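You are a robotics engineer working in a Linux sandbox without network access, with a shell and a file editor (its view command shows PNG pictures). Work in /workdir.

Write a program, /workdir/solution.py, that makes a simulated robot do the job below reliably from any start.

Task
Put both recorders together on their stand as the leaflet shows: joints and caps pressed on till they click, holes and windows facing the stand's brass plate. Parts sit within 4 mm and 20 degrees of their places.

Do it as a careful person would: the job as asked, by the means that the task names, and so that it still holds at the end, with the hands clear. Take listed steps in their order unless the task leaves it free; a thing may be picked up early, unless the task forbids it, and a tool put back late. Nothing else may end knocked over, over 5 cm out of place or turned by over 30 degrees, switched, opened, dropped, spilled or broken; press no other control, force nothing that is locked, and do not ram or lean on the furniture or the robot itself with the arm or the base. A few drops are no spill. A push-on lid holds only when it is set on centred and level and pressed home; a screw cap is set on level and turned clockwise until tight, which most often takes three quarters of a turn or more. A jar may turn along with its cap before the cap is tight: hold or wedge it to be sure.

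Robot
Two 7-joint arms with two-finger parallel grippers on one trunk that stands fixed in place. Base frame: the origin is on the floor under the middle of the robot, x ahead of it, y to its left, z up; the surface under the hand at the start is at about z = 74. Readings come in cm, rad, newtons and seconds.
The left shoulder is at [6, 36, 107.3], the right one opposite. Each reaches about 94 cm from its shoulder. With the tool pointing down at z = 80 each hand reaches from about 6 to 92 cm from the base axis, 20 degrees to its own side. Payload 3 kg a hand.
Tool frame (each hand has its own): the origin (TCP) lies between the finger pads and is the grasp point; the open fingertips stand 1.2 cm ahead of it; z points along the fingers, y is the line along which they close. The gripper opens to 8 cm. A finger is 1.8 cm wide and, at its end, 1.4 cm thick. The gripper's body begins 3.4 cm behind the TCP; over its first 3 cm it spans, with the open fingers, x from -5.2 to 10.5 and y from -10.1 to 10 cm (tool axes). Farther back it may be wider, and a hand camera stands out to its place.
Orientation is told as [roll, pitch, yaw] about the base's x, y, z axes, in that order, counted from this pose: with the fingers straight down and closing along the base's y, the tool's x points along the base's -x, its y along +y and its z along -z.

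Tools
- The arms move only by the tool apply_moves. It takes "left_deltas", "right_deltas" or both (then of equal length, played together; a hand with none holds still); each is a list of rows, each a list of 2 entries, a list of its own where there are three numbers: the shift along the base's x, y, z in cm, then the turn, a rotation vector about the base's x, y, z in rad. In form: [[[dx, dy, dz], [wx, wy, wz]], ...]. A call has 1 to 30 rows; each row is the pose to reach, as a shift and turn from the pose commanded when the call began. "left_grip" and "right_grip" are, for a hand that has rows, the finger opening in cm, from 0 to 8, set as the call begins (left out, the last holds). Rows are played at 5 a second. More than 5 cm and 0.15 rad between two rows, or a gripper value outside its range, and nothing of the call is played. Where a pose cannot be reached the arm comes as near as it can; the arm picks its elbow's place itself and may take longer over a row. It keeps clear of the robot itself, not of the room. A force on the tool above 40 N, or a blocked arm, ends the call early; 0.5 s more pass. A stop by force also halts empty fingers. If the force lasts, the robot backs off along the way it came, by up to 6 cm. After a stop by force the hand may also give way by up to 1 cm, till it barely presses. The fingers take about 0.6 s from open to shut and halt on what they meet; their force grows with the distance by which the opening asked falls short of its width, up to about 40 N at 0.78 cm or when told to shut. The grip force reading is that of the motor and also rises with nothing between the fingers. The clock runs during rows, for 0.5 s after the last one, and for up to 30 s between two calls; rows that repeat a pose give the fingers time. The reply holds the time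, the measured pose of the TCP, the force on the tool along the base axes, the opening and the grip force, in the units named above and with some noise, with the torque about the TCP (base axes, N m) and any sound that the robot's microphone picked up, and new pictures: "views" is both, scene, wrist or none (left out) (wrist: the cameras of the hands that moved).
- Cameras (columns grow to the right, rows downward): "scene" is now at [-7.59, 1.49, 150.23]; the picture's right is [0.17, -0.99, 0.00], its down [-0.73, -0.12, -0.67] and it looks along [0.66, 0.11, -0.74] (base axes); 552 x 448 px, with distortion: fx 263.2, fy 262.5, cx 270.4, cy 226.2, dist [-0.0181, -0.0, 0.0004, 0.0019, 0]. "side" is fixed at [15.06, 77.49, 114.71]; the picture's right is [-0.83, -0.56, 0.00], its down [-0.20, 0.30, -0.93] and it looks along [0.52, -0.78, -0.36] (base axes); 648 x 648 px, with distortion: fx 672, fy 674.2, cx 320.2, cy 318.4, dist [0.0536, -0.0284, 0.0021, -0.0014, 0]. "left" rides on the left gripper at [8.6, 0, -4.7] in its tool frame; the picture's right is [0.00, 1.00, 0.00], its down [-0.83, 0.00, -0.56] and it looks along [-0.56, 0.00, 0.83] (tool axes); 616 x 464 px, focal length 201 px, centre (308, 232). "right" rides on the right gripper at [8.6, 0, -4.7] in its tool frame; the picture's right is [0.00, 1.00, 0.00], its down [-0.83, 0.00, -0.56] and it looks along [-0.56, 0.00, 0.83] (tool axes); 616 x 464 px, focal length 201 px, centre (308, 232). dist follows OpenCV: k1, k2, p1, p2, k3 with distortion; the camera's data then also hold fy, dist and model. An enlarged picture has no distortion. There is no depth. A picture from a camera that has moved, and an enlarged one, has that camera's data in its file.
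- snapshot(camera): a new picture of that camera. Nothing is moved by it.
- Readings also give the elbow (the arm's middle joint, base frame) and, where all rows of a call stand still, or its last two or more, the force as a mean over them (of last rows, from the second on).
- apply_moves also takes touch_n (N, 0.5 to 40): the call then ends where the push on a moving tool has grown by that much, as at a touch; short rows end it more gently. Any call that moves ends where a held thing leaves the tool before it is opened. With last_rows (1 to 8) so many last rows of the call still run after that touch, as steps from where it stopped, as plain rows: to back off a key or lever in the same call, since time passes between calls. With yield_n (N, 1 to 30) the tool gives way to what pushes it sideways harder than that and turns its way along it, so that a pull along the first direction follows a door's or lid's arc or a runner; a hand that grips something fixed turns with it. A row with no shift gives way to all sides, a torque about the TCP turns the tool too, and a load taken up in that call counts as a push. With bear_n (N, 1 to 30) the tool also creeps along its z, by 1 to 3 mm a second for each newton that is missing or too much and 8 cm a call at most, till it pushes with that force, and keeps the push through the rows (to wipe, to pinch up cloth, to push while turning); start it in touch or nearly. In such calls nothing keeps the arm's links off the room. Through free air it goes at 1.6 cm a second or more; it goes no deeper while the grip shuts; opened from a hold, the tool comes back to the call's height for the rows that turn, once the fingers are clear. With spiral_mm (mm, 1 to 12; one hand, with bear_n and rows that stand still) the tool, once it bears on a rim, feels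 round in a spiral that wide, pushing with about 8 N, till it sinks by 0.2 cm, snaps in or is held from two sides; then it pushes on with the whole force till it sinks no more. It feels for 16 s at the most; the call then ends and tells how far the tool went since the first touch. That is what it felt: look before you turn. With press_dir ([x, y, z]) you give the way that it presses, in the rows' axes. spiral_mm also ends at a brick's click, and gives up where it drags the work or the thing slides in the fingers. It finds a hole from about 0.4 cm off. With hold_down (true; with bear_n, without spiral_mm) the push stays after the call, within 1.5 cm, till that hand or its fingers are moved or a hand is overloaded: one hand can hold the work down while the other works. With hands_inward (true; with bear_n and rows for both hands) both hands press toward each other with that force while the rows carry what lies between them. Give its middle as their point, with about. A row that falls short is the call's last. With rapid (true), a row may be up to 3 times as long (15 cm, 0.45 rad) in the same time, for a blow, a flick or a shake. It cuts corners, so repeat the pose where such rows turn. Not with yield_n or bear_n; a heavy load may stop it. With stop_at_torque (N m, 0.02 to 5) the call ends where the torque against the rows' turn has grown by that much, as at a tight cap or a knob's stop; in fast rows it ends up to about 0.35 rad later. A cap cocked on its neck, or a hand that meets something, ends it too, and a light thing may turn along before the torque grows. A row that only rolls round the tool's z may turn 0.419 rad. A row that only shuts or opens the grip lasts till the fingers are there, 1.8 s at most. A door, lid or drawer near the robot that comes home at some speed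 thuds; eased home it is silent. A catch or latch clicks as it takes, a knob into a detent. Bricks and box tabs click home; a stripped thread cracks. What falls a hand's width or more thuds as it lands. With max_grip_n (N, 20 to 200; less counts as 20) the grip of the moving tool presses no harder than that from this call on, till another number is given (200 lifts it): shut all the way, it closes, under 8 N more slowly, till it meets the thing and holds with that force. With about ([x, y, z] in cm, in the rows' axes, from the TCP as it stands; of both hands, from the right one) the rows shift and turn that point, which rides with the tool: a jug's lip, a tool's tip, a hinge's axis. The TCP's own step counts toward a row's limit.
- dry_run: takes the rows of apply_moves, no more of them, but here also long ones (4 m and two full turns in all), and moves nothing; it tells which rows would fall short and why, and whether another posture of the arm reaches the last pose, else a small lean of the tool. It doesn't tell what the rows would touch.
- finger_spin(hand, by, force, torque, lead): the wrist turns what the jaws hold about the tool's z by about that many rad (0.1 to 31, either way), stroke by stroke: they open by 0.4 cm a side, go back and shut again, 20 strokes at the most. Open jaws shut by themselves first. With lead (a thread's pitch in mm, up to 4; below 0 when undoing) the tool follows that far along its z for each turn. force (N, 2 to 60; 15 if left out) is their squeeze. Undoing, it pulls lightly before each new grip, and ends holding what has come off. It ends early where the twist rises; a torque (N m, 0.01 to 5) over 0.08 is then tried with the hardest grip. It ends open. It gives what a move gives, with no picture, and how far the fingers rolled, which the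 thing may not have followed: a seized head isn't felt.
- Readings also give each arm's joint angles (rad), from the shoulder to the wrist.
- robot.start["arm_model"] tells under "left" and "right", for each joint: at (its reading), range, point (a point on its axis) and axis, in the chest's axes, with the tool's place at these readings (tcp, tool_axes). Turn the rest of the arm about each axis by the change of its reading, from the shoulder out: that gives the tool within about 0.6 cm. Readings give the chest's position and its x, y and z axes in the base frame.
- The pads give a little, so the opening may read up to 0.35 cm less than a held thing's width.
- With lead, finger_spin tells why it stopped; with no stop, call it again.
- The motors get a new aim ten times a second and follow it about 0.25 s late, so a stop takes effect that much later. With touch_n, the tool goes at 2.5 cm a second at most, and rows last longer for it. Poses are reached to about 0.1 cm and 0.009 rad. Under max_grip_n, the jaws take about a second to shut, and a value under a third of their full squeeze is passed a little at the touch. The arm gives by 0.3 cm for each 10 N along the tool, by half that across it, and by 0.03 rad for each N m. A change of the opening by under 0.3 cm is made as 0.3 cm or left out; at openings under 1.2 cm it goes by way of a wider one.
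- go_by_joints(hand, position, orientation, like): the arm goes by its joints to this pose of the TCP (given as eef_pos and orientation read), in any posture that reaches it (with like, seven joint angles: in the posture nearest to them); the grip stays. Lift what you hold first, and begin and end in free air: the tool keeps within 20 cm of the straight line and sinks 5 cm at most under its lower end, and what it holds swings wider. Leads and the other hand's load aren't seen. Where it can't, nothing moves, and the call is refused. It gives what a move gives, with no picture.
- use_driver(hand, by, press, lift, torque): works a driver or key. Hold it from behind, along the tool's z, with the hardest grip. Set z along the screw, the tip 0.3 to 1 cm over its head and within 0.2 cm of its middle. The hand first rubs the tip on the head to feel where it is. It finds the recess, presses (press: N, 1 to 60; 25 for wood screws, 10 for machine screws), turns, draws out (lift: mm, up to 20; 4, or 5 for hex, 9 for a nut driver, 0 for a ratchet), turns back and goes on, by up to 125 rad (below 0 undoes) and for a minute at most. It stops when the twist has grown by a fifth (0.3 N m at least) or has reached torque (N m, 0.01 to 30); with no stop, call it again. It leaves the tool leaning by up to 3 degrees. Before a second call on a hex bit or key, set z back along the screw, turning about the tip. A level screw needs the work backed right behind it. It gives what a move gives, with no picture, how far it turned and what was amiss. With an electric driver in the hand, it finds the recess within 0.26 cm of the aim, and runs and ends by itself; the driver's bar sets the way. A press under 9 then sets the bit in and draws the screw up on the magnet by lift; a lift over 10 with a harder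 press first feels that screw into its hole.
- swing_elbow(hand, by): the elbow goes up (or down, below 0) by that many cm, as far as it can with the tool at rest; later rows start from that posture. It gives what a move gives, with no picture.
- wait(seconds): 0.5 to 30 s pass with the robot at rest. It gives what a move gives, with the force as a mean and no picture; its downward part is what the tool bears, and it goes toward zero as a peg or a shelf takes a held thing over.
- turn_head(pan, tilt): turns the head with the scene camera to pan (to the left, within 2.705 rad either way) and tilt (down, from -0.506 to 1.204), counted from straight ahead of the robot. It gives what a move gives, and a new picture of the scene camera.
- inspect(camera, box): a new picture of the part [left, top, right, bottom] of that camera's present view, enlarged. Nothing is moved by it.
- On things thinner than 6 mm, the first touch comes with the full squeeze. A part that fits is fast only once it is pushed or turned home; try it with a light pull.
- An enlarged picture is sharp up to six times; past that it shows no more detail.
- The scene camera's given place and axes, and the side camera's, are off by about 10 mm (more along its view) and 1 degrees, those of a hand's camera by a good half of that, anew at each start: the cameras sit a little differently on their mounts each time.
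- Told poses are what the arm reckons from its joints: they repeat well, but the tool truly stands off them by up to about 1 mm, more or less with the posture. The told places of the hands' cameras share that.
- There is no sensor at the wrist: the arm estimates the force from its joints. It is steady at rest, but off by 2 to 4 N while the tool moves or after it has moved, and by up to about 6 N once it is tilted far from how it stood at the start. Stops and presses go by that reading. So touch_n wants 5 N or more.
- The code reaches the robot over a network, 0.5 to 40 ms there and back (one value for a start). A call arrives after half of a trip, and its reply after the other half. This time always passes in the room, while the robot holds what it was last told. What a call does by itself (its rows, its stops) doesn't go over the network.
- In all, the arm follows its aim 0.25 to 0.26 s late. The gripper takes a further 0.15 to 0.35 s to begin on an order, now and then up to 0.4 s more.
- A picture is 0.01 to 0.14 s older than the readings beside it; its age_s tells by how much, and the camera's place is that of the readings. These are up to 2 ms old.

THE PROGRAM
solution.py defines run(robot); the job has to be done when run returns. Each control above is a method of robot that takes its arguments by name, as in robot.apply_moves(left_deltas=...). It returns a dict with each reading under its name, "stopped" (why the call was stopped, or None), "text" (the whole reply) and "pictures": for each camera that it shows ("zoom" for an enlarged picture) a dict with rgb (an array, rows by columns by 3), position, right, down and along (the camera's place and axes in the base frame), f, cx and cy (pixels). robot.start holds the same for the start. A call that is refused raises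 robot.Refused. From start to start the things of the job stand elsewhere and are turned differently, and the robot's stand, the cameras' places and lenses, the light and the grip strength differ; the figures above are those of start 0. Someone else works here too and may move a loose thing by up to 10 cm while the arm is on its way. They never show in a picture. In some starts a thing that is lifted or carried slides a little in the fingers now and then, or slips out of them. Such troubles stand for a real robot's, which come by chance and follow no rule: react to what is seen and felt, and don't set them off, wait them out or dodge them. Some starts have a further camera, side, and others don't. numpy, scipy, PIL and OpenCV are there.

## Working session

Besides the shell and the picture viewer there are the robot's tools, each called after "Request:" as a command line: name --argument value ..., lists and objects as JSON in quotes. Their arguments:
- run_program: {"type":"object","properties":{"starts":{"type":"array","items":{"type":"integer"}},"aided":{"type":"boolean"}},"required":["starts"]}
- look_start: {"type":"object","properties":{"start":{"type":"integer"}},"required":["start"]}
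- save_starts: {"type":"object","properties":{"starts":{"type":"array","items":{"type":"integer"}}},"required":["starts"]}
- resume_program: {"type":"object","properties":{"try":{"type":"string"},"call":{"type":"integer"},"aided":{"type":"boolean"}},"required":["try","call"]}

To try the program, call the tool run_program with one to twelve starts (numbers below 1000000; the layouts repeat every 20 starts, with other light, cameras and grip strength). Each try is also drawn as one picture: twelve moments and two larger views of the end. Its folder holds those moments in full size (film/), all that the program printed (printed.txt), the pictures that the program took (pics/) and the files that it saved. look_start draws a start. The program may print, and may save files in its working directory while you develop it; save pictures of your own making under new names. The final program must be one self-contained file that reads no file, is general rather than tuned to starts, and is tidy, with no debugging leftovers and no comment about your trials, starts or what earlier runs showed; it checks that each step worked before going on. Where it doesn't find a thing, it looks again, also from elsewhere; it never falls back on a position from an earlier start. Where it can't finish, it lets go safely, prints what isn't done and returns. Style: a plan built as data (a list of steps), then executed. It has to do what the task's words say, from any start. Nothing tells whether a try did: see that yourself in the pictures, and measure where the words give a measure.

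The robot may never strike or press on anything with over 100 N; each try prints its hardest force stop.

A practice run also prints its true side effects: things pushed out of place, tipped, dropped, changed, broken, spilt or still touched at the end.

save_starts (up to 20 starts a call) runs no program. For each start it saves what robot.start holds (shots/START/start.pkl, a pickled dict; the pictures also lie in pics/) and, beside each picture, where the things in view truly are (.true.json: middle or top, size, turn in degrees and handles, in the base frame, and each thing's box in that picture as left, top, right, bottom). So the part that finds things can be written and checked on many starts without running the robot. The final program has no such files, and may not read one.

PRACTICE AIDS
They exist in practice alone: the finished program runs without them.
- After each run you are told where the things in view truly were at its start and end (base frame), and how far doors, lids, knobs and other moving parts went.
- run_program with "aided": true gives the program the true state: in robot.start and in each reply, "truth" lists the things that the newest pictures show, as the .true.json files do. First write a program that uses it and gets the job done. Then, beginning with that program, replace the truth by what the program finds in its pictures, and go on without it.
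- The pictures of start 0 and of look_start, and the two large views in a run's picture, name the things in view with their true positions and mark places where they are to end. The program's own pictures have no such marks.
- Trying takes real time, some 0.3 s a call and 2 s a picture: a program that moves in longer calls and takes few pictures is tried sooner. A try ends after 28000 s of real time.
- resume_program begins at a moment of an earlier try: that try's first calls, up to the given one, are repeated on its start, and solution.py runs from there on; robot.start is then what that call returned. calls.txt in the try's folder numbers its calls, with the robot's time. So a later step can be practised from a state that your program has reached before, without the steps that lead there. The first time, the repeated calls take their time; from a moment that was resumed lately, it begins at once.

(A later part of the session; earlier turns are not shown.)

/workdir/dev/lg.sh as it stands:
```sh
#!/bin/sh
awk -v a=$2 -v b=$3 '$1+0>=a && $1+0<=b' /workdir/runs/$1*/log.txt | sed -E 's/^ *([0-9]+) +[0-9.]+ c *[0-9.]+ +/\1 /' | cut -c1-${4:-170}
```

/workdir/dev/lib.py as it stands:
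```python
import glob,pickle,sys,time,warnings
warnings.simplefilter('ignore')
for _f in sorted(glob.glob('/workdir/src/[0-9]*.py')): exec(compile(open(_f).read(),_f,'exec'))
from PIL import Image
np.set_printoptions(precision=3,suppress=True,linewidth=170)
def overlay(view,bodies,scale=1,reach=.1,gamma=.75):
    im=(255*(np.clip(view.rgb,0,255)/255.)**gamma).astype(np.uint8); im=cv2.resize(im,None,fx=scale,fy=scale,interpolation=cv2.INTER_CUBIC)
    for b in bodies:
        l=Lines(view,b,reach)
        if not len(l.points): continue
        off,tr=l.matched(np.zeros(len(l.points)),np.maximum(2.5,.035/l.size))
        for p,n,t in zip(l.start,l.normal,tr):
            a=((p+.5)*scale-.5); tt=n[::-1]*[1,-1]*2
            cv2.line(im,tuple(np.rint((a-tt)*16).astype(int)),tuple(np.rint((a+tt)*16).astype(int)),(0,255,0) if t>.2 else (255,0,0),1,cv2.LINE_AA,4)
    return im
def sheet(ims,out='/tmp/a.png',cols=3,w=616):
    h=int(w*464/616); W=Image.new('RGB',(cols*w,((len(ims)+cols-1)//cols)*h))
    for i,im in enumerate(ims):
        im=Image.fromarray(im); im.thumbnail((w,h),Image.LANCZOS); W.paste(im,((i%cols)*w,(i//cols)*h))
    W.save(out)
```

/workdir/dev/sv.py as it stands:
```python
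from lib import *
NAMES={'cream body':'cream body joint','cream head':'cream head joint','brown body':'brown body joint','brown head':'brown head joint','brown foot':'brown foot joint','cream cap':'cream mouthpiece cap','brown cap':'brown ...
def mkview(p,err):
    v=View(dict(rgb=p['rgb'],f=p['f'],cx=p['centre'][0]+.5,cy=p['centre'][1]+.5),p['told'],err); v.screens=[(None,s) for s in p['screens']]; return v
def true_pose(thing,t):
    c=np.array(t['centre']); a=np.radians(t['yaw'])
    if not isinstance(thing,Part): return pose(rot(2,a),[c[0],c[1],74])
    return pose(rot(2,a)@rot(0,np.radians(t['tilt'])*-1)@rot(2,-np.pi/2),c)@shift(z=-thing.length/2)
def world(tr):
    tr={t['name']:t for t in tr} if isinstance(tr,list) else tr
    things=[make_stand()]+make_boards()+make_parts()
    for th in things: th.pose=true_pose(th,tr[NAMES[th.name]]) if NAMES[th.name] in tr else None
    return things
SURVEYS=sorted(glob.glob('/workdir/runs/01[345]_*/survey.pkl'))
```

```bash
cd /workdir && grep -n "carry_out" runs/026_start227/log.txt; sh dev/lg.sh 026_start227 215 400 150
```

```text
34:  46   71.8 c 17.1  carry_out CREAM BODY
59:  90  130.9 c 20.9  carry_out CREAM HEAD
82: 138  192.5 c 24.6  carry_out CREAM CAP
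104: 192  261.3 c 27.9  carry_out BROWN FOOT
131: 253  340.7 c 34.0  carry_out BROWN BODY
163: 328  446.1 c 42.2  carry_out BROWN HEAD
195: 400  547.1 c 48.4  carry_out BROWN CAP
215 take ('left', 'z4.8 t90 a128 s0.0')
217 recognised: True brown foot 25/28 78/81 0/0 err [-0.09 -0.02  0.05] tilt 0/0 yaw -0
219 recognised: True brown foot 38/40 75/76 0/0 err [-0.09 -0.03  0.06] tilt 0/0 yaw -0
221 take: gap 2.60 want 2.55
223 recognised: True brown foot 33/34 70/70 0/0 err [-0.   -0.03  0.06] tilt 0/0 yaw -0
223 check_hold: slid 0.03 z4.8 t90 a-63 s0.1
223 mount ('left', '')
231 recognised: True brown foot 34/34 70/70 0/0 err [-0.05  0.09  0.07] tilt 0/0 yaw -1
231 check_hold: slid 0.01 z4.8 t90 a-85 s0.1
241 recognised: True brown foot 107/108 174/180 6/6 err [-0.01  0.03  0.01] tilt 0/0 yaw -0
241 recognised: True stand 65/65 225/228 0/0 err [-0.   -0.02] yaw -0.1
241 measure: [0.008 0.009 0.011] [233, 236, 241]
248 press brown foot err [ 0.02 -0.05 -0.04] tilt 0/0 yaw -0 off 0.09 | 0.13:0(0.03) 0.02:2 0.01:6 0.01:10 0.08:0
249 recognised: True brown foot 33/34 70/70 0/0 err [ 0.   -0.03  0.05] tilt 0/0 yaw -1
249 check_hold: slid 0.08 z4.8 t90 a-72 s0.1
253 recognised: True brown foot 71/74 153/156 0/0 err [ 0.02 -0.02 -0.01] tilt 0/0 yaw -1
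253 recognised: True stand 0/0 139/139 0/0 err [ 0.01 -0.  ] yaw -0.1
253 measure: [0.01  0.013 0.016] [252, 253]
253 misfit: aside 0.03 height -0.01 lean 0.003 turn 0.00
253 >>> The brown foot sits on the thick peg.
253 carry_out BROWN BODY
253 examine brown body
265 settle: True brown body [261, 265] 224/228 98/99 0/0 col 0.87 err [-0.03 -0.01  0.04] tilt 90/90
265 find_marks: True [261, 265] 225/228 96/99 192/192 err [-0.04  0.01  0.02] tilt 90/90
265 misfit: aside 31.18 height -4.49 lean 1.571 turn 2.90
269 take ('left', 'z8.4 t-0 a2 s0.0')
271 recognised: True brown body 118/118 38/39 96/96 err [-0.03 -0.02  0.04] tilt 90/90
273 recognised: True brown body 114/114 49/50 96/96 err [-0.07  0.    0.08] tilt 90/90
275 take: gap 2.12 want 2.01
277 recognised: True brown body 90/90 24/29 58/58 err [-0.02 -0.03  0.12] tilt 90/90
277 check_hold: slid 0.03 z8.5 t0 a2 s0.0
277 hand_over 
281 recognised: True brown body 90/90 17/29 55/55 err [-0.14  0.07 -0.04] tilt 82/83
281 check_hold: slid 0.05 z8.5 t-0 a3 s0.0
283 take ('right', 'z15.3 t60 a-162 s0.0')
285 recognised: True brown body 109/114 29/29 0/0 err [ 0.01 -0.    0.02] tilt 83/83
287 recognised: True brown body 94/96 35/36 0/0 err [-0.08 -0.12  0.02] tilt 83/83
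289 take: gap 2.42 want 2.19
293 recognised: True brown body 185/214 69/82 96/96 err [-0.05  0.    0.01] tilt 82/82
293 check_hold: slid 0.12 z15.4 t61 a-162 s0.1
293 mount ('right', '')
301 recognised: True brown body 103/106 42/45 0/0 err [0.03 0.04 0.03] tilt 0/0 yaw 0
301 check_hold: slid 0.08 z15.4 t60 a-163 s0.1
312 recognised: True brown body 322/324 113/123 92/96 err [0.04 0.04 0.04] tilt 0/0 yaw 1
312 recognised: True brown foot 99/100 163/163 16/16 err [ 0.   -0.01  0.02] tilt 0/0 yaw 2
312 measure: [0.01  0.012 0.014] [303, 306, 312]
324 press brown body err [ 0.07 -0.03  0.03] tilt 0/0 yaw 2 off 0.03 | 0.94:4(0.10) 0.84:5 0.72:6 0.56:9 0.52:11 0.46:14 0.38:17 0.33:19 -0.03:17! -0.
328 recognised: True brown body 224/228 50/60 92/96 err [-0.08 -0.    0.04] tilt 1/1 yaw -0
328 recognised: True brown foot 58/58 33/37 16/16 err [ 0.04  0.15 -0.06] tilt 0/0 yaw 3
328 measure: [0.012 0.018 0.028] [327, 328]
328 misfit: aside 0.24 height 0.07 lean 0.017 turn 0.02
328 >>> The brown body sits on the brown foot.
328 carry_out BROWN HEAD
328 examine brown head
338 settle: True brown head [335, 338] 141/141 98/106 0/0 col 0.84 err [-0.03 -0.08  0.09] tilt 90/90
338 find_marks: True [335, 338] 143/143 105/111 36/36 err [-0.02 -0.07  0.09] tilt 90/90
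338 misfit: aside 22.13 height -20.73 lean 1.573 turn 2.86
343 take ('left', 'z5.2 t-0 a4 s0.0')
345 recognised: True brown head 66/66 67/74 18/18 err [-0.04 -0.09  0.12] tilt 90/90
347 recognised: True brown head 60/62 60/66 18/18 err [-0.07 -0.06  0.1 ] tilt 90/90
349 take: gap 2.40 want 2.30
351 recognised: True brown head 42/42 58/62 9/9 err [-0.13 -0.04  0.03] tilt 90/90
351 check_hold: slid 0.05 z5.1 t-0 a4 s0.1
351 hand_over 
355 recognised: True brown head 41/42 61/63 9/9 err [-0.06  0.04  0.03] tilt 66/66
355 check_hold: slid 0.01 z5.1 t-0 a4 s0.1
358 take ('right', 'z8.6 t30 a-133 s0.0')
360 recognised: True brown head 29/29 31/32 0/0 err [ 0.05 -0.06 -0.03] tilt 66/66
362 recognised: True brown head 19/20 17/18 0/0 err [ 0.1  -0.03 -0.07] tilt 65/66
364 take: gap 2.85 want 2.82
368 recognised: True brown head 61/61 77/84 18/18 err [-0.02  0.02  0.02] tilt 66/66
368 check_hold: slid 0.15 z8.5 t30 a-134 s0.1
368 mount ('right', '')
376 recognised: True brown head 0/0 16/16 0/0 err [-0.06  0.04 -0.01] tilt 0/1 yaw 1
376 check_hold: slid 0.07 z8.5 t30 a-134 s0.0
383 recognised: True brown head 123/123 70/70 0/0 err [-0.    0.04  0.06] tilt 0/0 yaw 1
383 recognised: True brown body 88/88 51/54 0/0 err [-0.08  0.01  0.04] tilt 1/1 yaw -0
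383 measure: [0.01  0.011 0.021] [378, 381, 383]
396 press brown head err [0.01 0.05 0.11] tilt 0/0 yaw 1 off 0.06 | 1.07:5(0.04) 1.01:6 0.74:6 0.59:6 0.54:9 0.49:12 0.44:14 0.39:17 0.34:20 -0.03:17!
400 recognised: True brown head 114/122 80/80 0/0 err [-0.07  0.    0.17] tilt 0/0 yaw 1
400 recognised: True brown body 91/94 0/0 0/0 err [-0.2   0.08 -0.09] tilt 1/1 yaw -0
400 measure: [0.016 0.031 0.165] [399, 400]
400 misfit: aside 0.02 height 0.21 lean 0.004 turn 0.00
400 >>> The brown head sits on the brown body.
400 carry_out BROWN CAP
400 examine brown cap
```

```bash
cd /workdir && sh dev/lg.sh 026_start227 396 460 260; echo; sh dev/lg.sh 026_start215 255 405 200
```

```text
396 press brown head err [0.01 0.05 0.11] tilt 0/0 yaw 1 off 0.06 | 1.07:5(0.04) 1.01:6 0.74:6 0.59:6 0.54:9 0.49:12 0.44:14 0.39:17 0.34:20 -0.03:17! -0.03:4
400 recognised: True brown head 114/122 80/80 0/0 err [-0.07  0.    0.17] tilt 0/0 yaw 1
400 recognised: True brown body 91/94 0/0 0/0 err [-0.2   0.08 -0.09] tilt 1/1 yaw -0
400 measure: [0.016 0.031 0.165] [399, 400]
400 misfit: aside 0.02 height 0.21 lean 0.004 turn 0.00
400 >>> The brown head sits on the brown body.
400 carry_out BROWN CAP
400 examine brown cap
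413 settle: True brown cap [409, 413] 50/50 71/71 0/0 col 0.97 err [0.02 0.07 0.04] tilt 90/90
413 misfit: aside 25.88 height -30.44 lean 1.568 turn 0.00
416 take ('right', 'z1.8 t-0 a0 s0.0')
418 recognised: True brown cap 26/26 22/22 0/0 err [0.01 0.08 0.12] tilt 92/90
420 recognised: True brown cap 26/26 21/22 0/0 err [-0.    0.05  0.09] tilt 92/90
422 take: gap 2.90 want 2.76
424 recognised: True brown cap 15/15 22/24 0/0 err [ 0.06 -0.05  0.12] tilt 90/90
424 check_hold: slid 0.15 z1.7 t2 a0 s0.1
424 mount ('right', 'any turn')
431 recognised: True brown cap 15/15 24/24 0/0 err [ 0.01 -0.18  0.08] tilt 0/0
431 check_hold: slid 0.01 z1.7 t2 a0 s0.0
438 recognised: True brown cap 40/42 49/57 0/0 err [ 0.   -0.13  0.04] tilt 0/1
438 recognised: True brown head 97/102 43/47 0/0 err [-0.05  0.01  0.09] tilt 0/0 yaw 1
438 measure: [0.015 0.017 0.019] [433, 435, 438]
451 press brown cap err [-0.03 -0.11  0.06] tilt 0/1 off 0.09 | 0.89:-2(0.07) 0.65:-1 0.44:-0 0.25:-0 0.05:1 -0.00:4 -0.01:6 -0.01:10 -0.03:14 -0.14:15! -0.14:-1
455 recognised: True brown cap 32/32 38/38 0/0 err [ 0.01 -0.05  0.06] tilt 1/0
455 recognised: True brown head 54/54 17/21 11/11 err [ 0.01 -0.09  0.13] tilt 0/0 yaw 4
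455 measure: [0.012 0.016 0.021] [454, 455]
455 misfit: aside 0.02 height -0.05 lean 0.009 turn 0.00
455 >>> The brown cap sits on the brown head.
460 end rss 280

266 press cream cap err [0.01 0.08 0.04] tilt 1/0 off 0.05 | 0.98:0(0.05) 0.78:-2 0.51:-0 0.37:-1 0.12:-2 0.02:-1 0.01:3 0.01:5 -0.03:10 -0.13:13! -0.12:1
270 recognised: True cream cap 21/21 36/38 0/0 err [-0.03 -0.01  0.05] tilt 3/0
270 recognised: True cream head 61/63 30/31 16/16 err [0.02 0.04 0.08] tilt 1/0 yaw 2
270 measure: [0.01  0.013 0.042] [269, 270]
270 misfit: aside 0.10 height -0.11 lean 0.058 turn 0.00
270 >>> The cream cap sits on the cream head.
270 carry_out BROWN FOOT
270 examine brown foot
281 settle: True brown foot [277, 281] 94/95 130/130 0/0 col 0.90 err [-0.    0.02  0.01] tilt 0/0 yaw -100
281 find_marks: False [277, 281] 95/95 130/130 0/0 err [0.01 0.02 0.04] tilt 0/0 yaw -100
284 find_marks: False [277, 281, 284] 143/143 200/200 0/0 err [-0.02  0.01  0.04] tilt 0/0 yaw -100
288 find_marks: False [277, 281, 284, 288] 191/191 270/270 0/0 err [-0.01  0.04  0.04] tilt 0/0 yaw -100
288 misfit: aside 38.22 height -1.96 lean 0.002 turn 0.33
293 take ('left', 'z4.8 t45 a115 s0.0')
295 recognised: True brown foot 14/14 50/50 0/0 err [-0.05  0.01  0.15] tilt 0/0 yaw -117
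297 recognised: True brown foot 0/0 55/56 0/0 err [-0.06  0.02  0.17] tilt 0/0 yaw -117
299 take: gap 2.69 want 2.55
301 recognised: True brown foot 9/9 53/53 0/0 err [-0.04  0.02  0.2 ] tilt 0/0 yaw -117
301 check_hold: slid 0.07 z4.8 t45 a115 s0.0
301 mount ('left', 'any turn')
303 >>> brown foot: the brown foot slipped out of the fingers ['deliver', 'mount', 'travel', 'swing', 'call']
303 examine brown foot
303 survey brown foot
312 settle: True stand [305, 307, 310, 312] 66/66 389/431 0/0 col 0.89 err [-0.05  0.24] yaw -0.1
312 settle: True sopranino board [305, 307, 310, 312] 0/0 160/162 0/0 col 1.12 err [0.08 0.18] yaw -0.3
312 settle: True descant board [305, 307, 310, 312] 0/0 146/156 0/0 col 0.82 err [-0.06 -0.03] yaw -0.3
312 settle: True brown body [305, 307, 310, 312] 241/242 96/98 0/0 col 0.83 err [ 0.16  0.07 -0.35] tilt 90/90
312 settle: True brown head [305, 307, 310, 312] 200/208 175/184 0/0 col 0.73 err [ 0.11  0.11 -0.21] tilt 90/90
312 settle: True brown foot [305, 307, 310, 312] 134/135 162/166 0/0 col 0.93 err [ 0.01  0.06 -0.12] tilt 92/92
312 settle: True brown cap [305, 307, 310, 312] 52/52 33/33 0/0 col 0.98 err [ 0.21  0.21 -0.66] tilt 90/90
320 settle: True brown foot [317, 320] 96/96 133/135 0/0 col 1.01 err [-0.    0.02  0.11] tilt 92/92
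320 find_marks: True [317, 320] 96/96 132/135 16/16 err [-0.01  0.01  0.05] tilt 92/92
320 misfit: aside 25.65 height -0.43 lean 1.614 turn 0.10
324 take ('left', 'z4.8 t-0 a52 s0.8')
326 recognised: True brown foot 46/46 75/76 11/12 err [-0.01 -0.08  0.08] tilt 93/92
328 recognised: True brown foot 34/34 75/75 0/0 err [-0.01 -0.12  0.1 ] tilt 93/92
330 take: gap 2.50 want 2.55
332 recognised: True brown foot 14/14 74/74 0/0 err [-0.13 -0.11  0.14] tilt 92/92
332 check_hold: slid 0.05 z4.8 t0 a52 s0.8
332 mount ('left', 'any turn')
339 recognised: True brown foot 14/14 73/74 0/0 err [-0.09 -0.    0.14] tilt 0/0 yaw 1
339 check_hold: slid 0.20 z5.0 t-0 a52 s0.9
346 recognised: True brown foot 87/87 190/192 0/0 err [-0.01 -0.06  0.02] tilt 0/0 yaw 1
346 recognised: True stand 49/50 127/132 0/0 err [-0.1   0.04] yaw 0.2
346 measure: [0.008 0.009 0.012] [341, 343, 346]
353 press brown foot err [-0.03 -0.03  0.05] tilt 0/0 yaw 1 off 0.04 | 0.22:1(0.03) 0.03:2 0.03:6 0.03:10 0.03:2
354 recognised: True brown foot 14/14 72/74 0/0 err [-0.14 -0.01  0.11] tilt 0/0 yaw 1
354 check_hold: slid 0.12 z5.0 t-0 a52 s0.9
358 recognised: True brown foot 91/92 149/151 12/12 err [ 0.05 -0.03 -0.01] tilt 0/0 yaw -2
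358 recognised: True stand 0/0 117/117 0/0 err [-0.05  0.05] yaw 0.2
358 measure: [0.011 0.012 0.019] [357, 358]
358 misfit: aside 0.04 height -0.01 lean 0.001 turn 2.06
365 take ('right', 'z4.8 t90 a135 s0.0')
367 recognised: True brown foot 31/34 80/81 0/0 err [-0.03 -0.11  0.09] tilt 0/0 yaw -2
369 recognised: True brown foot 44/44 75/75 0/0 err [-0.03 -0.12  0.1 ] tilt 0/0 yaw -2
371 take: gap 2.66 want 2.55
373 recognised: True brown foot 34/34 68/69 0/0 err [-0.08 -0.07  0.07] tilt 0/0 yaw -2
373 check_hold: slid 0.04 z4.8 t90 a-1 s0.0
373 mount ('right', '')
375 >>> brown foot: the brown foot slipped out of the fingers ['deliver', 'mount', 'travel', 'swing', 'call']
375 examine brown foot
375 survey brown foot
386 settle: True stand [379, 381, 384, 386] 44/44 414/458 0/0 col 0.82 err [-0.08  0.06] yaw 0.0
386 settle: True sopranino board [379, 381, 384, 386] 0/0 123/125 0/0 col 1.19 err [0.03 0.17] yaw -0.2
386 settle: True descant board [379, 381, 384, 386] 0/0 200/210 0/0 col 0.96 err [-0.06  0.18] yaw -0.4
386 settle: True brown body [379, 381, 384, 386] 244/247 80/87 0/0 col 0.69 err [ 0.27  0.13 -0.58] tilt 90/90
386 settle: True brown head [379, 381, 384, 386] 155/168 188/194 0/0 col 0.78 err [-0.06  0.17  0.02] tilt 90/90
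386 settle: True brown foot [379, 381, 384, 386] 167/171 243/254 0/0 col 1.03 err [ 0.16  0.24 -0.19] tilt 92/92
386 settle: True brown cap [379, 381, 384, 386] 52/52 32/33 0/0 col 0.92 err [ 0.17  0.2  -0.94] tilt 91/90
396 settle: True brown foot [391, 396] 95/96 106/109 0/0 col 1.03 err [0.07 0.18 0.15] tilt 92/92
396 find_marks: False [391, 396] 94/96 107/112 0/0 err [0.07 0.18 0.16] tilt 92/92
399 find_marks: False [391, 396, 399] 143/144 135/139 0/0 err [0.08 0.13 0.15] tilt 92/92
403 find_marks: False [391, 396, 399, 403] 191/192 200/207 0/0 err [0.05 0.12 0.15] tilt 92/92
403 misfit: aside 16.01 height -0.93 lean 1.611 turn 1.53
403 >>> brown foot: the fingers cannot get at the brown foot ['attend_to', 'plan_picking', 'plan_picking_by_ends', 'cheapest']
403 examine brown foot
```

```bash
cd /workdir && sh dev/lg.sh 026_start213 85 250 200
```

```text
91 press cream body err [0.02 0.06 0.03] tilt 0/0 yaw 1 off 0.04 | 0.20:-3(0.01) -0.02:-1 -0.03:2 -0.02:6 -0.02:9 -0.01:-1
92 recognised: True cream body 75/75 47/52 32/32 err [-0.03 -0.06 -0.  ] tilt 1/0 yaw 1
92 check_hold: slid 0.11 z9.6 t0 a3 s0.1
96 recognised: True cream body 236/238 100/105 56/56 err [-0.06  0.01  0.03] tilt 1/0 yaw 1
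96 recognised: True stand 24/24 113/118 0/0 err [-0.   -0.07] yaw -0.1
96 measure: [0.015 0.025 0.029] [95, 96]
96 misfit: aside 0.07 height -0.02 lean 0.012 turn 2.36
99 settle: False stand [99] 12/24 73/140 0/0 col 0.30 err [0.7  0.35] yaw 0.9
99 settle: True stand [99] 19/24 116/139 0/0 col 0.56 err [0.4  0.95] yaw 0.3
102 take ('left', 'z14.6 t90 a-150 s0.0')
104 recognised: True cream body 98/100 50/58 0/0 err [-0.02 -0.   -0.01] tilt 0/0 yaw 1
106 recognised: True cream body 100/106 60/64 0/0 err [-0.02  0.03  0.03] tilt 0/0 yaw 1
108 take: gap 1.85 want 1.75
110 recognised: True cream body 83/91 51/63 0/0 err [-0.09  0.01  0.03] tilt 0/0 yaw 1
110 check_hold: slid 0.07 z14.6 t90 a37 s0.0
110 mount ('left', '')
111 settle: False stand [111] 24/48 25/165 0/0 col 0.29 err [-0.2  -0.44] yaw 1.5
111 settle: True stand [111] 38/48 142/164 0/0 col 0.82 err [0.56 1.18] yaw 0.4
111 >>> cream body: the stand has been moved ['deliver', 'mount', 'make_way', 'watch_stand']
111 mount ('left', '')
116 recognised: True cream body 90/91 54/63 0/0 err [ 0.05 -0.05  0.01] tilt 0/0 yaw 1
116 check_hold: slid 0.03 z14.6 t90 a76 s0.0
126 recognised: True cream body 302/310 120/131 0/0 err [-0.03 -0.14 -0.04] tilt 0/0 yaw 2
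126 recognised: False stand 13/75 74/307 0/0 err [0.88 1.51] yaw 1.6
126 measure: False [118, 121, 126]
127 recognised: True cream body 303/310 121/131 0/0 err [-0.01 -0.08 -0.07] tilt 0/0 yaw 2
127 check_hold: slid 0.08 z14.6 t90 a-105 s0.0
127 recognised: True cream body 302/310 120/131 0/0 err [-0.03 -0.14 -0.04] tilt 0/0 yaw 2
127 recognised: False stand 12/75 76/305 0/0 err [0.88 1.51] yaw 1.6
127 measure: False [118, 121, 126]
130 recognised: True cream body 409/419 162/173 0/0 err [-0.04  0.04 -0.08] tilt 0/0 yaw 2
130 recognised: False stand 30/128 82/413 0/0 err [0.97 1.22] yaw 3.2
130 measure: False [118, 121, 126, 130]
131 recognised: True cream body 411/418 163/174 0/0 err [-0.03  0.03 -0.08] tilt 0/0 yaw 2
131 check_hold: slid 0.06 z14.6 t90 a-91 s0.0
131 recognised: True cream body 409/420 162/173 0/0 err [-0.03  0.06 -0.17] tilt 0/0 yaw 2
131 recognised: False stand 30/127 87/413 0/0 err [0.89 1.22] yaw 2.3
131 measure: False [118, 121, 126, 130]
131 recognised: False stand 30/127 87/413 0/0 err [0.56 1.18] yaw 0.4
131 survey stand
145 settle: True stand [135, 137, 142, 145] 128/158 396/537 0/0 col 0.86 err [0.06 0.75] yaw 0.2
145 settle: True sopranino board [135, 137, 142, 145] 0/0 146/151 0/0 col 0.95 err [0.2 0.2] yaw 0.4
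145 settle: True descant board [135, 137, 142, 145] 0/0 145/153 0/0 col 0.69 err [0.05 0.08] yaw -0.1
145 settle: True brown body [135, 137, 142, 145] 136/136 63/63 0/0 col 0.63 err [0.01 0.09 0.08] tilt 91/90
145 settle: True brown head [135, 137, 142, 145] 188/193 183/200 0/0 col 0.82 err [-0.21  0.06  0.51] tilt 91/90
145 settle: True cream head [135, 137, 142, 145] 105/108 121/138 0/0 col 0.57 err [-0.01  0.32  0.05] tilt 89/90
145 settle: True brown foot [135, 137, 142, 145] 15/15 77/77 0/0 col 0.41 err [-0.    0.04  0.13] tilt 0/0 yaw -0
145 settle: True brown cap [135, 137, 142, 145] 52/52 53/60 0/0 col 0.81 err [ 0.19  0.27 -0.66] tilt 90/90
145 settle: True cream cap [135, 137, 142, 145] 36/36 47/47 0/0 col 1.00 err [-0.3   0.34  0.02] tilt 83/90
145 >>> cream body: the cream body and its place could not be measured ['deliver', 'mount', 'measure_joint']
145 mount ('left', '')
151 recognised: True cream body 90/91 54/63 0/0 err [-0.03 -0.05 -0.02] tilt 0/0 yaw 3
151 check_hold: slid 0.06 z14.6 t90 a65 s0.0
161 recognised: True cream body 307/310 115/127 0/0 err [ 0.13 -0.06 -0.  ] tilt 0/0 yaw 3
161 recognised: False stand 52/91 146/297 0/0 err [-0.15  0.68] yaw 2.0
161 measure: False [153, 156, 161]
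162 recognised: True cream body 305/310 114/127 0/0 err [ 0.08 -0.06 -0.01] tilt 0/0 yaw 3
162 check_hold: slid 0.10 z14.6 t90 a-72 s0.1
162 recognised: True cream body 307/310 114/127 0/0 err [ 0.14 -0.07 -0.03] tilt 0/0 yaw 3
162 recognised: False stand 50/90 140/296 0/0 err [-0.17  0.68] yaw 2.0
162 measure: False [153, 156, 161]
166 recognised: True cream body 409/416 146/158 0/0 err [ 0.11 -0.08  0.16] tilt 0/0 yaw 3
166 recognised: True stand 69/110 222/364 0/0 err [-0.03  0.68] yaw 0.9
166 measure: [0.01  0.013 0.017] [153, 156, 161, 166]
172 press cream body err [ 0.05 -0.1   0.14] tilt 0/0 yaw 3 off 0.08 | 3.35:1(0.09)S 3.34:8 3.34:10 3.34:8
173 recognised: True cream body 88/91 53/63 0/0 err [ 0.02 -0.07 -0.05] tilt 0/0 yaw 4
173 check_hold: slid 0.30 z14.6 t89 a174 s0.0
174 >>> cream body: the cream body did not go onto its place ['deliver', 'mount']
174 set_down 
183 examine cream body
186 settle: False stand [186] 28/48 80/166 0/0 col 0.40 err [-0.16  1.27] yaw 0.9
186 settle: True stand [186] 48/48 164/164 0/0 col 0.90 err [ 0.44 -0.15] yaw 0.1
192 settle: True cream body [189, 192] 233/240 111/118 0/0 col 0.98 err [0.02 0.17 0.04] tilt 0/0 yaw 89
192 find_marks: True [189, 192] 231/238 106/113 56/56 err [0.05 0.13 0.01] tilt 0/0 yaw 1
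192 misfit: aside 26.95 height -2.64 lean 0.005 turn 1.97
199 take ('left', 'z14.6 t90 a-40 s0.0')
201 recognised: True cream body 98/98 59/66 0/0 err [-0.04  0.04 -0.09] tilt 0/0 yaw 1
203 recognised: True cream body 106/106 63/66 0/0 err [-0.04  0.03 -0.1 ] tilt 0/0 yaw 1
205 take: gap 1.85 want 1.75
207 recognised: True cream body 89/91 58/68 0/0 err [-0.06 -0.03 -0.04] tilt 0/0 yaw 1
207 check_hold: slid 0.09 z14.6 t90 a59 s0.0
207 mount ('left', '')
208 settle: True stand [208] 14/24 70/88 0/0 col 0.50 err [0.41 1.01] yaw 0.2
212 recognised: True cream body 84/91 56/68 0/0 err [ 0.01  0.01 -0.13] tilt 0/0 yaw 2
212 check_hold: slid 0.03 z14.6 t90 a74 s0.0
222 recognised: True cream body 298/308 121/144 0/0 err [ 0.05 -0.02  0.17] tilt 1/0 yaw 2
222 recognised: False stand 54/104 127/255 0/0 err [-0.1   0.72] yaw 1.1
222 measure: False [214, 217, 222]
223 recognised: True cream body 296/306 121/144 0/0 err [0.02 0.01 0.08] tilt 0/0 yaw 2
223 check_hold: slid 0.14 z14.5 t90 a11 s0.1
223 recognised: True cream body 298/308 121/144 0/0 err [ 0.05 -0.01  0.17] tilt 1/0 yaw 2
223 recognised: False stand 55/104 126/255 0/0 err [-0.11  0.72] yaw 1.1
223 measure: False [214, 217, 222]
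226 recognised: True cream body 410/421 156/185 0/0 err [-0.    0.15  0.03] tilt 1/0 yaw 2
226 recognised: True stand 130/140 353/368 0/0 err [0.04 0.14] yaw 0.2
226 measure: [0.008 0.009 0.012] [214, 217, 222, 226]
234 press cream body err [-0.01  0.16 -0.  ] tilt 0/1 yaw 2 off 0.03 | 0.19:1(0.03) -0.00:1 -0.01:5 -0.01:8 -0.00:12 -0.00:1
235 recognised: True cream body 86/91 53/68 0/0 err [-0.    0.04 -0.07] tilt 0/0 yaw 3
235 check_hold: slid 0.19 z14.5 t90 a80 s0.0
239 recognised: True cream body 218/220 85/103 0/0 err [ 0.05  0.05 -0.01] tilt 0/0 yaw 3
239 recognised: True stand 45/46 186/186 0/0 err [0.13 0.08] yaw -0.3
239 measure: [0.013 0.017 0.028] [238, 239]
239 misfit: aside 0.10 height -0.06 lean 0.005 turn 0.01
239 >>> The cream body sits on the thin peg.
239 carry_out CREAM HEAD
239 examine cream head
247 settle: True cream head [244, 247] 102/105 95/103 0/0 col 0.75 err [ 0.07 -0.01  0.11] tilt 90/90
247 find_marks: True [244, 247] 103/105 88/97 31/32 err [0.05 0.06 0.1 ] tilt 90/90
247 misfit: aside 22.77 height -15.72 lean 1.571 turn 1.17
```

View /workdir/runs/026_start215/film.png

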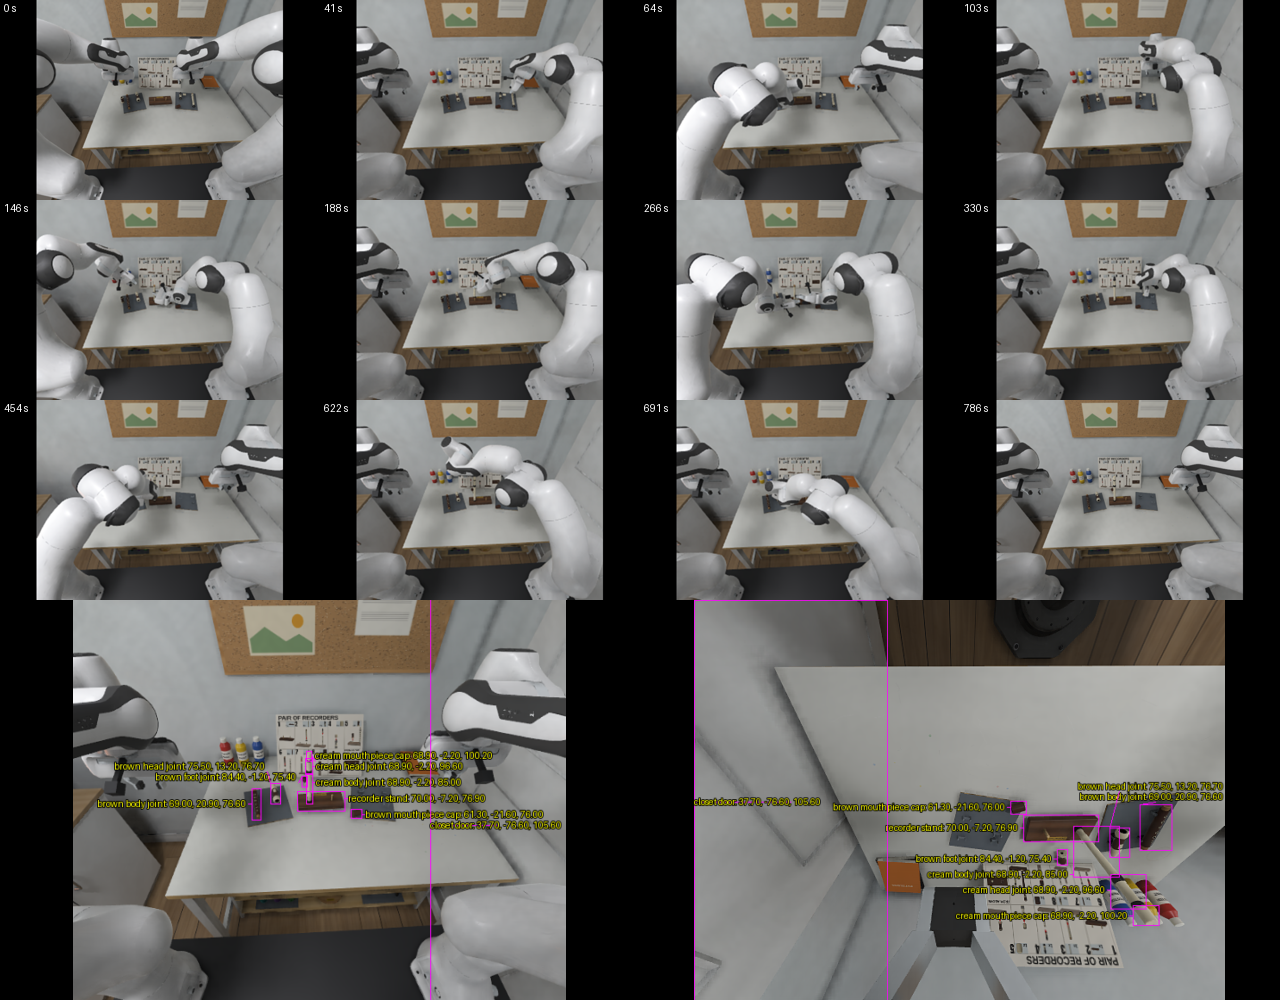

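```bash
cd /workdir && cat dev/rp.py; ls runs/026_start213 | head -20; cat dev/f4.py; cat dev/g7.py
```

```text
"""rebuild scans of a logged run"""
from sv import *
import os
def run_dir(r): return sorted(glob.glob('/workdir/runs/'+r+'*'))[0] if not os.path.isdir('/workdir/runs/'+r) else '/workdir/runs/'+r
class Run:
    def __init__(s,r):
        s.d=run_dir(r); s.pics={p['n']:p for p in pickle.load(open(s.d+'/pics.pkl','rb'))}
        fs=sorted(glob.glob(s.d+'/pics/*_zoom.png'),key=lambda f:int(os.path.basename(f).split('_')[0])); s.files=dict(zip(s.pics,fs[len(fs)-len(s.pics):]))
        s.stand,s.boards,s.parts=make_stand(),make_boards(),make_parts(); s.things=[s.stand,*s.boards,*s.parts]; s.by={t.name:t for t in s.things}
    def state(s,n):
        for k,(P,m,b) in s.pics[n]['things'].items(): s.by[k].pose=P; s.by[k].marks=m
    def white(s,arm): return next(p['white'] for p in s.pics.values() if p['arm']==arm and p['white'] is not None)
    def err(s,arm): return [p['error'] for p in s.pics.values() if p['arm']==arm][-1].copy()
    def scan(s,n,bare=False):
        p=s.pics[n]; rgb=np.array(Image.open(s.files[n]).convert('RGB'))
        v=Scan(dict(rgb=rgb,f=p['f'],cx=p['centre'][0]+.5,cy=p['centre'][1]+.5),p['told'],s.err(p['arm']),p['white'] if p['white'] is not None else s.white(p['arm']))
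        v.screens=[(s.by.get(o),b) for o,b in p['screens'] if not (bare and o)]; v.n=n; return v
    def show(s,ns,cols=2,w=616,state=True,things=None):
        ims=[]
        for n in ns:
            if state: s.state(n)
            im=overlay(s.scan(n),[t for t in things or s.things if t.pose is not None]); cv2.putText(im,str(n),(4,14),0,.5,(255,255,0)); ims.append(im)
        sheet(ims,cols=cols,w=w)
if __name__=='__main__':
    Run(sys.argv[1]).show([int(a) for a in sys.argv[2:]],cols=2 if len(sys.argv)<7 else 3,w=616 if len(sys.argv)<7 else 500)
calls.txt
film
film.png
log.txt
pics
pics.pkl
printed.txt
solution.py
from fake import *
import traceback,re
def synth(n):
    rng=np.random.default_rng(n); c=setup(n%20,rng)
    if n>=20:
        d=np.array([rng.uniform(59,77),rng.uniform(-10,10),74])-c.middle
        for t in c.things: t.pose=moved(t.pose,d)
        c.stand.pose=c.stand.pose@spin(rng.uniform(0,7))
        x,y,_=c.middle=c.middle+d; c.room=c.furniture(74-BRUSH,x+16.3,y-63,y+75)
    c.rng=rng
    return c
VIEW=[]
omj=lib.measure_joint
def mj(h,step,sight,res):
    sc=omj(h,step,sight,res); w=[s.pose[:3,3]-sight[0] for s in sc[1:]]
    el=[np.degrees(np.arcsin(unit(v)[2])) for v in w]; sep=np.degrees(angle_between(*[v*[1,1,0] for v in w[:2]]))
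    hid=[int(screened(s.pose[:3,3],sight[:1]+1.8*unit(v),h.cell.solids()+h.other.screens())[0]) for s,v in zip(sc[1:],w)]
    if max(el)>45 or not 15<sep<165 or max(map(norm,w))>42 or any(hid): LOG.append('VIEW el %s sep %d d %s hid %s'%(np.round(el),sep,np.round([norm(v) for v in w]),hid))
    return sc
lib.measure_joint=mj
if __name__=='__main__':
  for n in map(int,sys.argv[1:]):
    c=synth(n); T=time.time(); out=[]
    for k,part in enumerate(c.parts):
      LOG.clear()
      if not part.cradled: lib.lay_ready(c,part,PLAN[:k])
      if LOG: out.append(' READY SETD %s %s'%(part.name,LOG))
    for st,part in zip(PLAN,c.parts):
      LOG.clear(); t0=time.time()
      try: lib.carry_out(c,st)
      except Trouble as e: out.append('  !! %s'%e); part.bearer=None; part.pose=c.site(st)[1]; part.pass_to(c.stand)
      if len(LOG)>2 or time.time()-t0>8: out.append('  %-10s '%part.name+', '.join(l if l[:4]!='take' else l[:6]+'E'*('ENDS' in l) for l in LOG)+' t %.1f'%(time.time()-t0))
    print('layout',n,np.round(c.middle[:2]),'yaw %d'%np.degrees(np.arctan2(c.stand.pose[1,0],c.stand.pose[0,0])),'calls',c.robot.n,'t %d'%(time.time()-T),*[o for o in out if re.search('VIEW|!!|SETD|mount, mount|mount.*mount.*mount',o)],flush=True)
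  import collections; print(collections.Counter(map(float,TAKES)))
  print('carry: min x',np.percentile([c[:,0].min() for c in CARRY],[0,2,5,10,25]).round(),'max z',np.percentile([c[:,2].max() for c in CARRY],[50,75,90,95,98,100]).round(),'|y|',np.percentile([abs(c[:,1]).max() for c in CARRY],[50,90,98,100]).round())
from fake import *
from rp import Run
def state(run,n,layout):
    c=setup(layout); R=Run(run)
    for t in c.things:
        P,m,b=R.pics[n]['things'][t.name]; t.pose=P; t.marks=m
    for t in c.parts:
        if R.pics[n]['things'][t.name][2]=='stand': t.pass_to(c.stand)
    return c,R
if __name__=='__main__':
    c,R=state('024_start112',498,12); part=c.part('brown cap'); arm=c.arms[1]
    print({k:(v['centre'],v['size'],v['yaw']) for k,v in R.pics[498]['truth'].items() if 'leaf' in k or 'book' in k or 'bottle' in k}, c.middle)
    g,f=grasps_of(part); P=part.pose@g
    i,q=arm.kin.postures(P,20); reach=np.zeros(len(P),bool); reach[i[arm.kin.room(q)>.06]]=True
    for name,sol in (('table',c.room[:1]),('room',c.room),('all',c.solids(part))):
        sp=Space(arm.kin,hand_balls(part.opening(),.4),sol,None).at_tool(P); print(name,(sp>.08).sum(),((sp>.08)&reach).sum())
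    sp=Space(arm.kin,hand_balls(part.opening(),.4),c.room[:1],None).at_tool(P)
    for k in np.flatnonzero((sp>.08)&reach)[:40]: print(gdesc(g[k]),P[k,:3,2].round(2),P[k,:3,0].round(2),[round(float(clearance(carried(P[k],hand_balls(part.opening(),.4)),[s])),1) for s in (c.room[1],c.room[2])],round(float(clearance(carried(P[k],hand_balls(part.opening(),.4)),c.solids(part)[6:])),1),arm.kin.room(q[i==k]).max().round(2))
    W=ways_through(P,-P[:,:3,2],Z)
    for name,sol in (('table',c.room[:1]),('room',c.room),('all',c.solids(part))): print(name,np.isfinite(arm.rate(W,part.opening(),sol)[0]).sum())
```

```bash
cd /workdir/dev && python rp.py 026_start213 99 111 121 126 145 161
```

```text
(no output)
```

View /tmp/a.png

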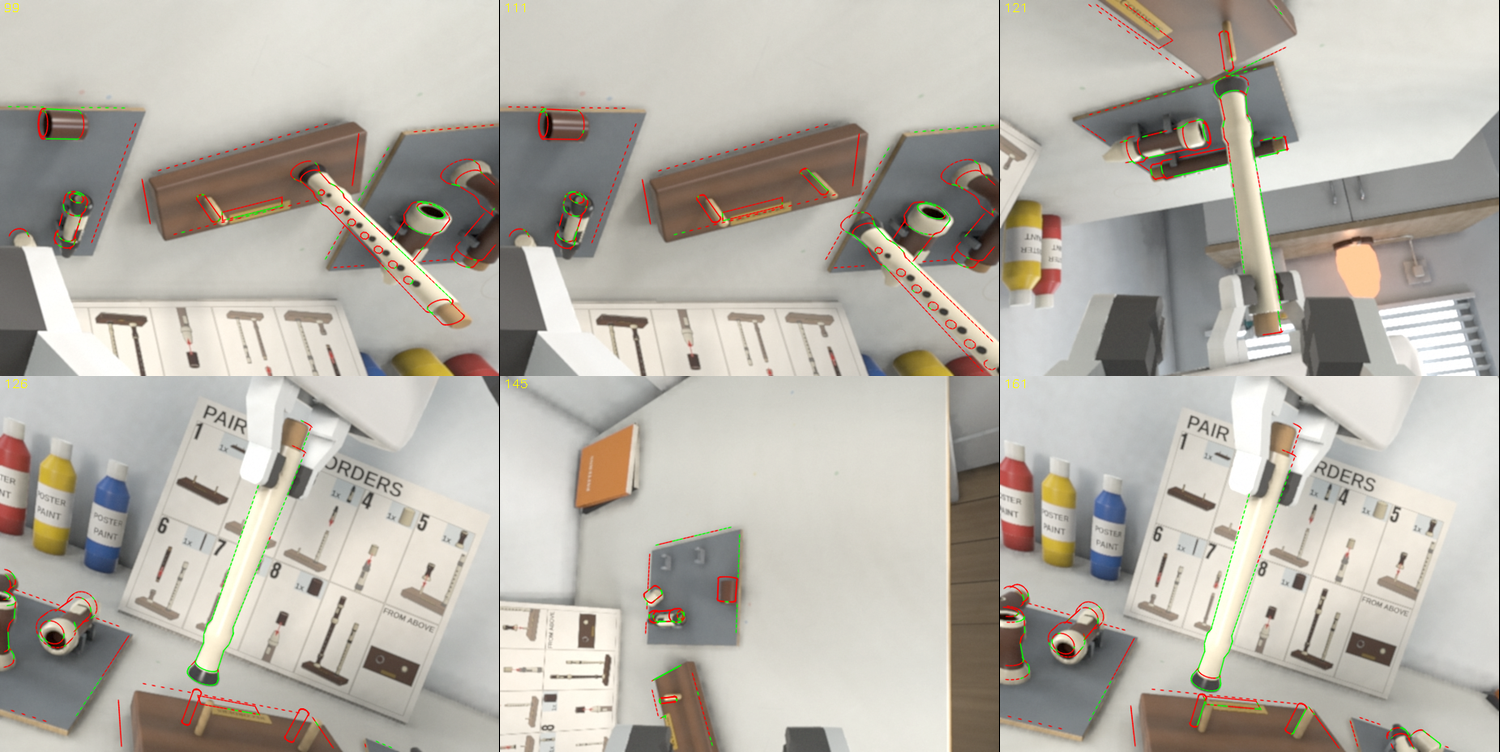

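```bash
cd /workdir && head -36 runs/026_start213/log.txt | cut -c1-160; cat dev/sv.py; ls dev
```

```text
   0    0.0 c  0.1  get_bearings 
  21   26.4 c  2.7   settle: True stand [14, 16, 19, 21] 130/132 487/504 0/0 col 1.12 err [0.11 0.02] yaw -0.2
  21   26.4 c  3.3   settle: True sopranino board [14, 16, 19, 21] 0/0 165/174 0/0 col 1.00 err [ 1.36 47.6 ] yaw -172.3
  21   26.4 c  3.8   settle: True descant board [14, 16, 19, 21] 0/0 138/140 0/0 col 0.95 err [ -0.9  -47.82] yaw 171.9
  21   26.4 c  5.1   settle: True brown body [14, 16, 19, 21] 240/242 99/102 0/0 col 0.85 err [-0.11  0.11 -0.02] tilt 91/90
  21   26.4 c  5.8   settle: True cream body [14, 16, 19, 21] 240/240 138/141 0/0 col 0.96 err [ 0.13 -0.02  0.48] tilt 90/90
  21   26.4 c  6.4   settle: True brown head [14, 16, 19, 21] 138/139 142/151 0/0 col 0.76 err [-0.33  0.02  0.54] tilt 91/90
  21   26.4 c  6.8   settle: True cream head [14, 16, 19, 21] 109/114 121/135 0/0 col 0.86 err [ 0.35 -0.01  0.1 ] tilt 88/90
  21   26.4 c  7.2   settle: True brown foot [14, 16, 19, 21] 51/54 157/158 0/0 col 0.83 err [ 0.09  0.11 -0.07] tilt 0/0 yaw -18
  21   26.4 c  7.5   settle: True brown cap [14, 16, 19, 21] 52/52 55/59 0/0 col 0.89 err [ 0.55 -0.19 -0.85] tilt 89/90
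  21   26.4 c  7.7   settle: True cream cap [14, 16, 19, 21] 40/40 46/46 0/0 col 1.08 err [ 0.11 -0.03  0.39] tilt 87/90
  21   26.4 c  7.7  get_bearings: 
      stand err [0.12 0.06] yaw 0.1 129/132 488/506 0/0
      sopranino board err [ 0.37 -0.14] yaw 0.4 0/0 166/174 0/0
      descant board err [0.08 0.1 ] yaw -0.1 0/0 138/140 0/0
      cream body err [ 0.13 -0.02  0.48] tilt 90/90 240/240 138/141 0/0
      cream head err [ 0.35 -0.01  0.1 ] tilt 88/90 109/114 121/135 0/0
      cream cap err [ 0.11 -0.03  0.39] tilt 87/90 40/40 46/46 0/0
      brown foot err [ 0.09  0.11 -0.07] tilt 0/0 yaw -18 51/54 157/158 0/0
      brown body err [-0.11  0.11 -0.02] tilt 91/90 240/242 99/102 0/0
      brown head err [-0.33  0.02  0.54] tilt 91/90 138/139 142/151 0/0
      brown cap err [ 0.55 -0.19 -0.85] tilt 89/90 52/52 55/59 0/0
  21   26.4 c  7.7  examine cream cap
  30   45.9 c  8.4   settle: True cream cap [25, 30] 38/38 63/67 0/0 col 1.06 err [-0.09  0.01 -0.06] tilt 90/90
  30   45.9 c 10.9  shut_in: False cream cap
  30   45.9 c 10.9  examine brown foot
  34   56.1 c 11.0   settle: False stand [34] 19/48 79/163 0/0 col 0.44 err [0.81 0.51] yaw 1.5
  34   56.1 c 11.2   settle: True stand [34] 37/48 140/164 0/0 col 0.89 err [0.48 1.11] yaw 0.2
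  41   67.7 c 12.0   settle: True brown foot [36, 41] 84/88 152/152 0/0 col 1.01 err [-0.04 -0.08  0.05] tilt 0/0 yaw -18
  41   67.7 c 12.1   find_marks: True [36, 41] 85/88 146/146 16/16 err [-0.03 -0.03  0.03] tilt 0/0 yaw -0
  41   67.7 c 14.4  shut_in: False brown foot
  41   67.7 c 14.4  examine brown cap
  50   83.6 c 15.1   settle: True brown cap [47, 50] 50/50 66/66 0/0 col 1.03 err [ 0.11 -0.02  0.04] tilt 90/90
  50   83.6 c 17.2  shut_in: False brown cap
  50   83.6 c 17.2  carry_out CREAM BODY
  50   83.6 c 17.2   examine cream body
from lib import *
NAMES={'cream body':'cream body joint','cream head':'cream head joint','brown body':'brown body joint','brown head':'brown head joint','brown foot':'brown foot joint','cream cap':'cream mouthpiece cap','brown cap':'brown mouthpiece cap','stand':'recorder stand','sopranino board':'sopranino parts board','descant board':'descant parts board'}
def mkview(p,err):
    v=View(dict(rgb=p['rgb'],f=p['f'],cx=p['centre'][0]+.5,cy=p['centre'][1]+.5),p['told'],err); v.screens=[(None,s) for s in p['screens']]; return v
def true_pose(thing,t):
    c=np.array(t['centre']); a=np.radians(t['yaw'])
    if not isinstance(thing,Part): return pose(rot(2,a),[c[0],c[1],74])
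    return pose(rot(2,a)@rot(0,np.radians(t['tilt'])*-1)@rot(2,-np.pi/2),c)@shift(z=-thing.length/2)
def world(tr):
    tr={t['name']:t for t in tr} if isinstance(tr,list) else tr
    things=[make_stand()]+make_boards()+make_parts()
    for th in things: th.pose=true_pose(th,tr[NAMES[th.name]]) if NAMES[th.name] in tr else None
    return things
SURVEYS=sorted(glob.glob('/workdir/runs/01[345]_*/survey.pkl'))
ba.py
ba2.py
ba3.py
ba4.py
ba5.py
ba5b.py
br.py
cams012.pkl
cur.py
e1.py
e2.py
e3.py
e4.py
e5.py
e6.py
e7.py
e8.py
ed.py
errs.pkl
f2.py
f3.py
f4.py
f5.py
f6.py
f7.py
fake.py
ff.sh
g1.py
g2.py
g3.py
g4.py
g5.py
g6.py
g7.py
g8.py
g9.py
geo.py
hb.py
home.py
hull.py
lay.py
lg.sh
lib.py
log.py
mk.sh
mont.py
par.json
par_new.json
q.py
rect.py
rp.py
s1.py
seen0.pkl
seen1.pkl
sl.py
sp.py
spy.py
sv.py
t.py
t2.py
tr.py
v1.py
v2.py
v3.py
v4.py
v5.py
x0.py
xlib.py
xlib2.py
```

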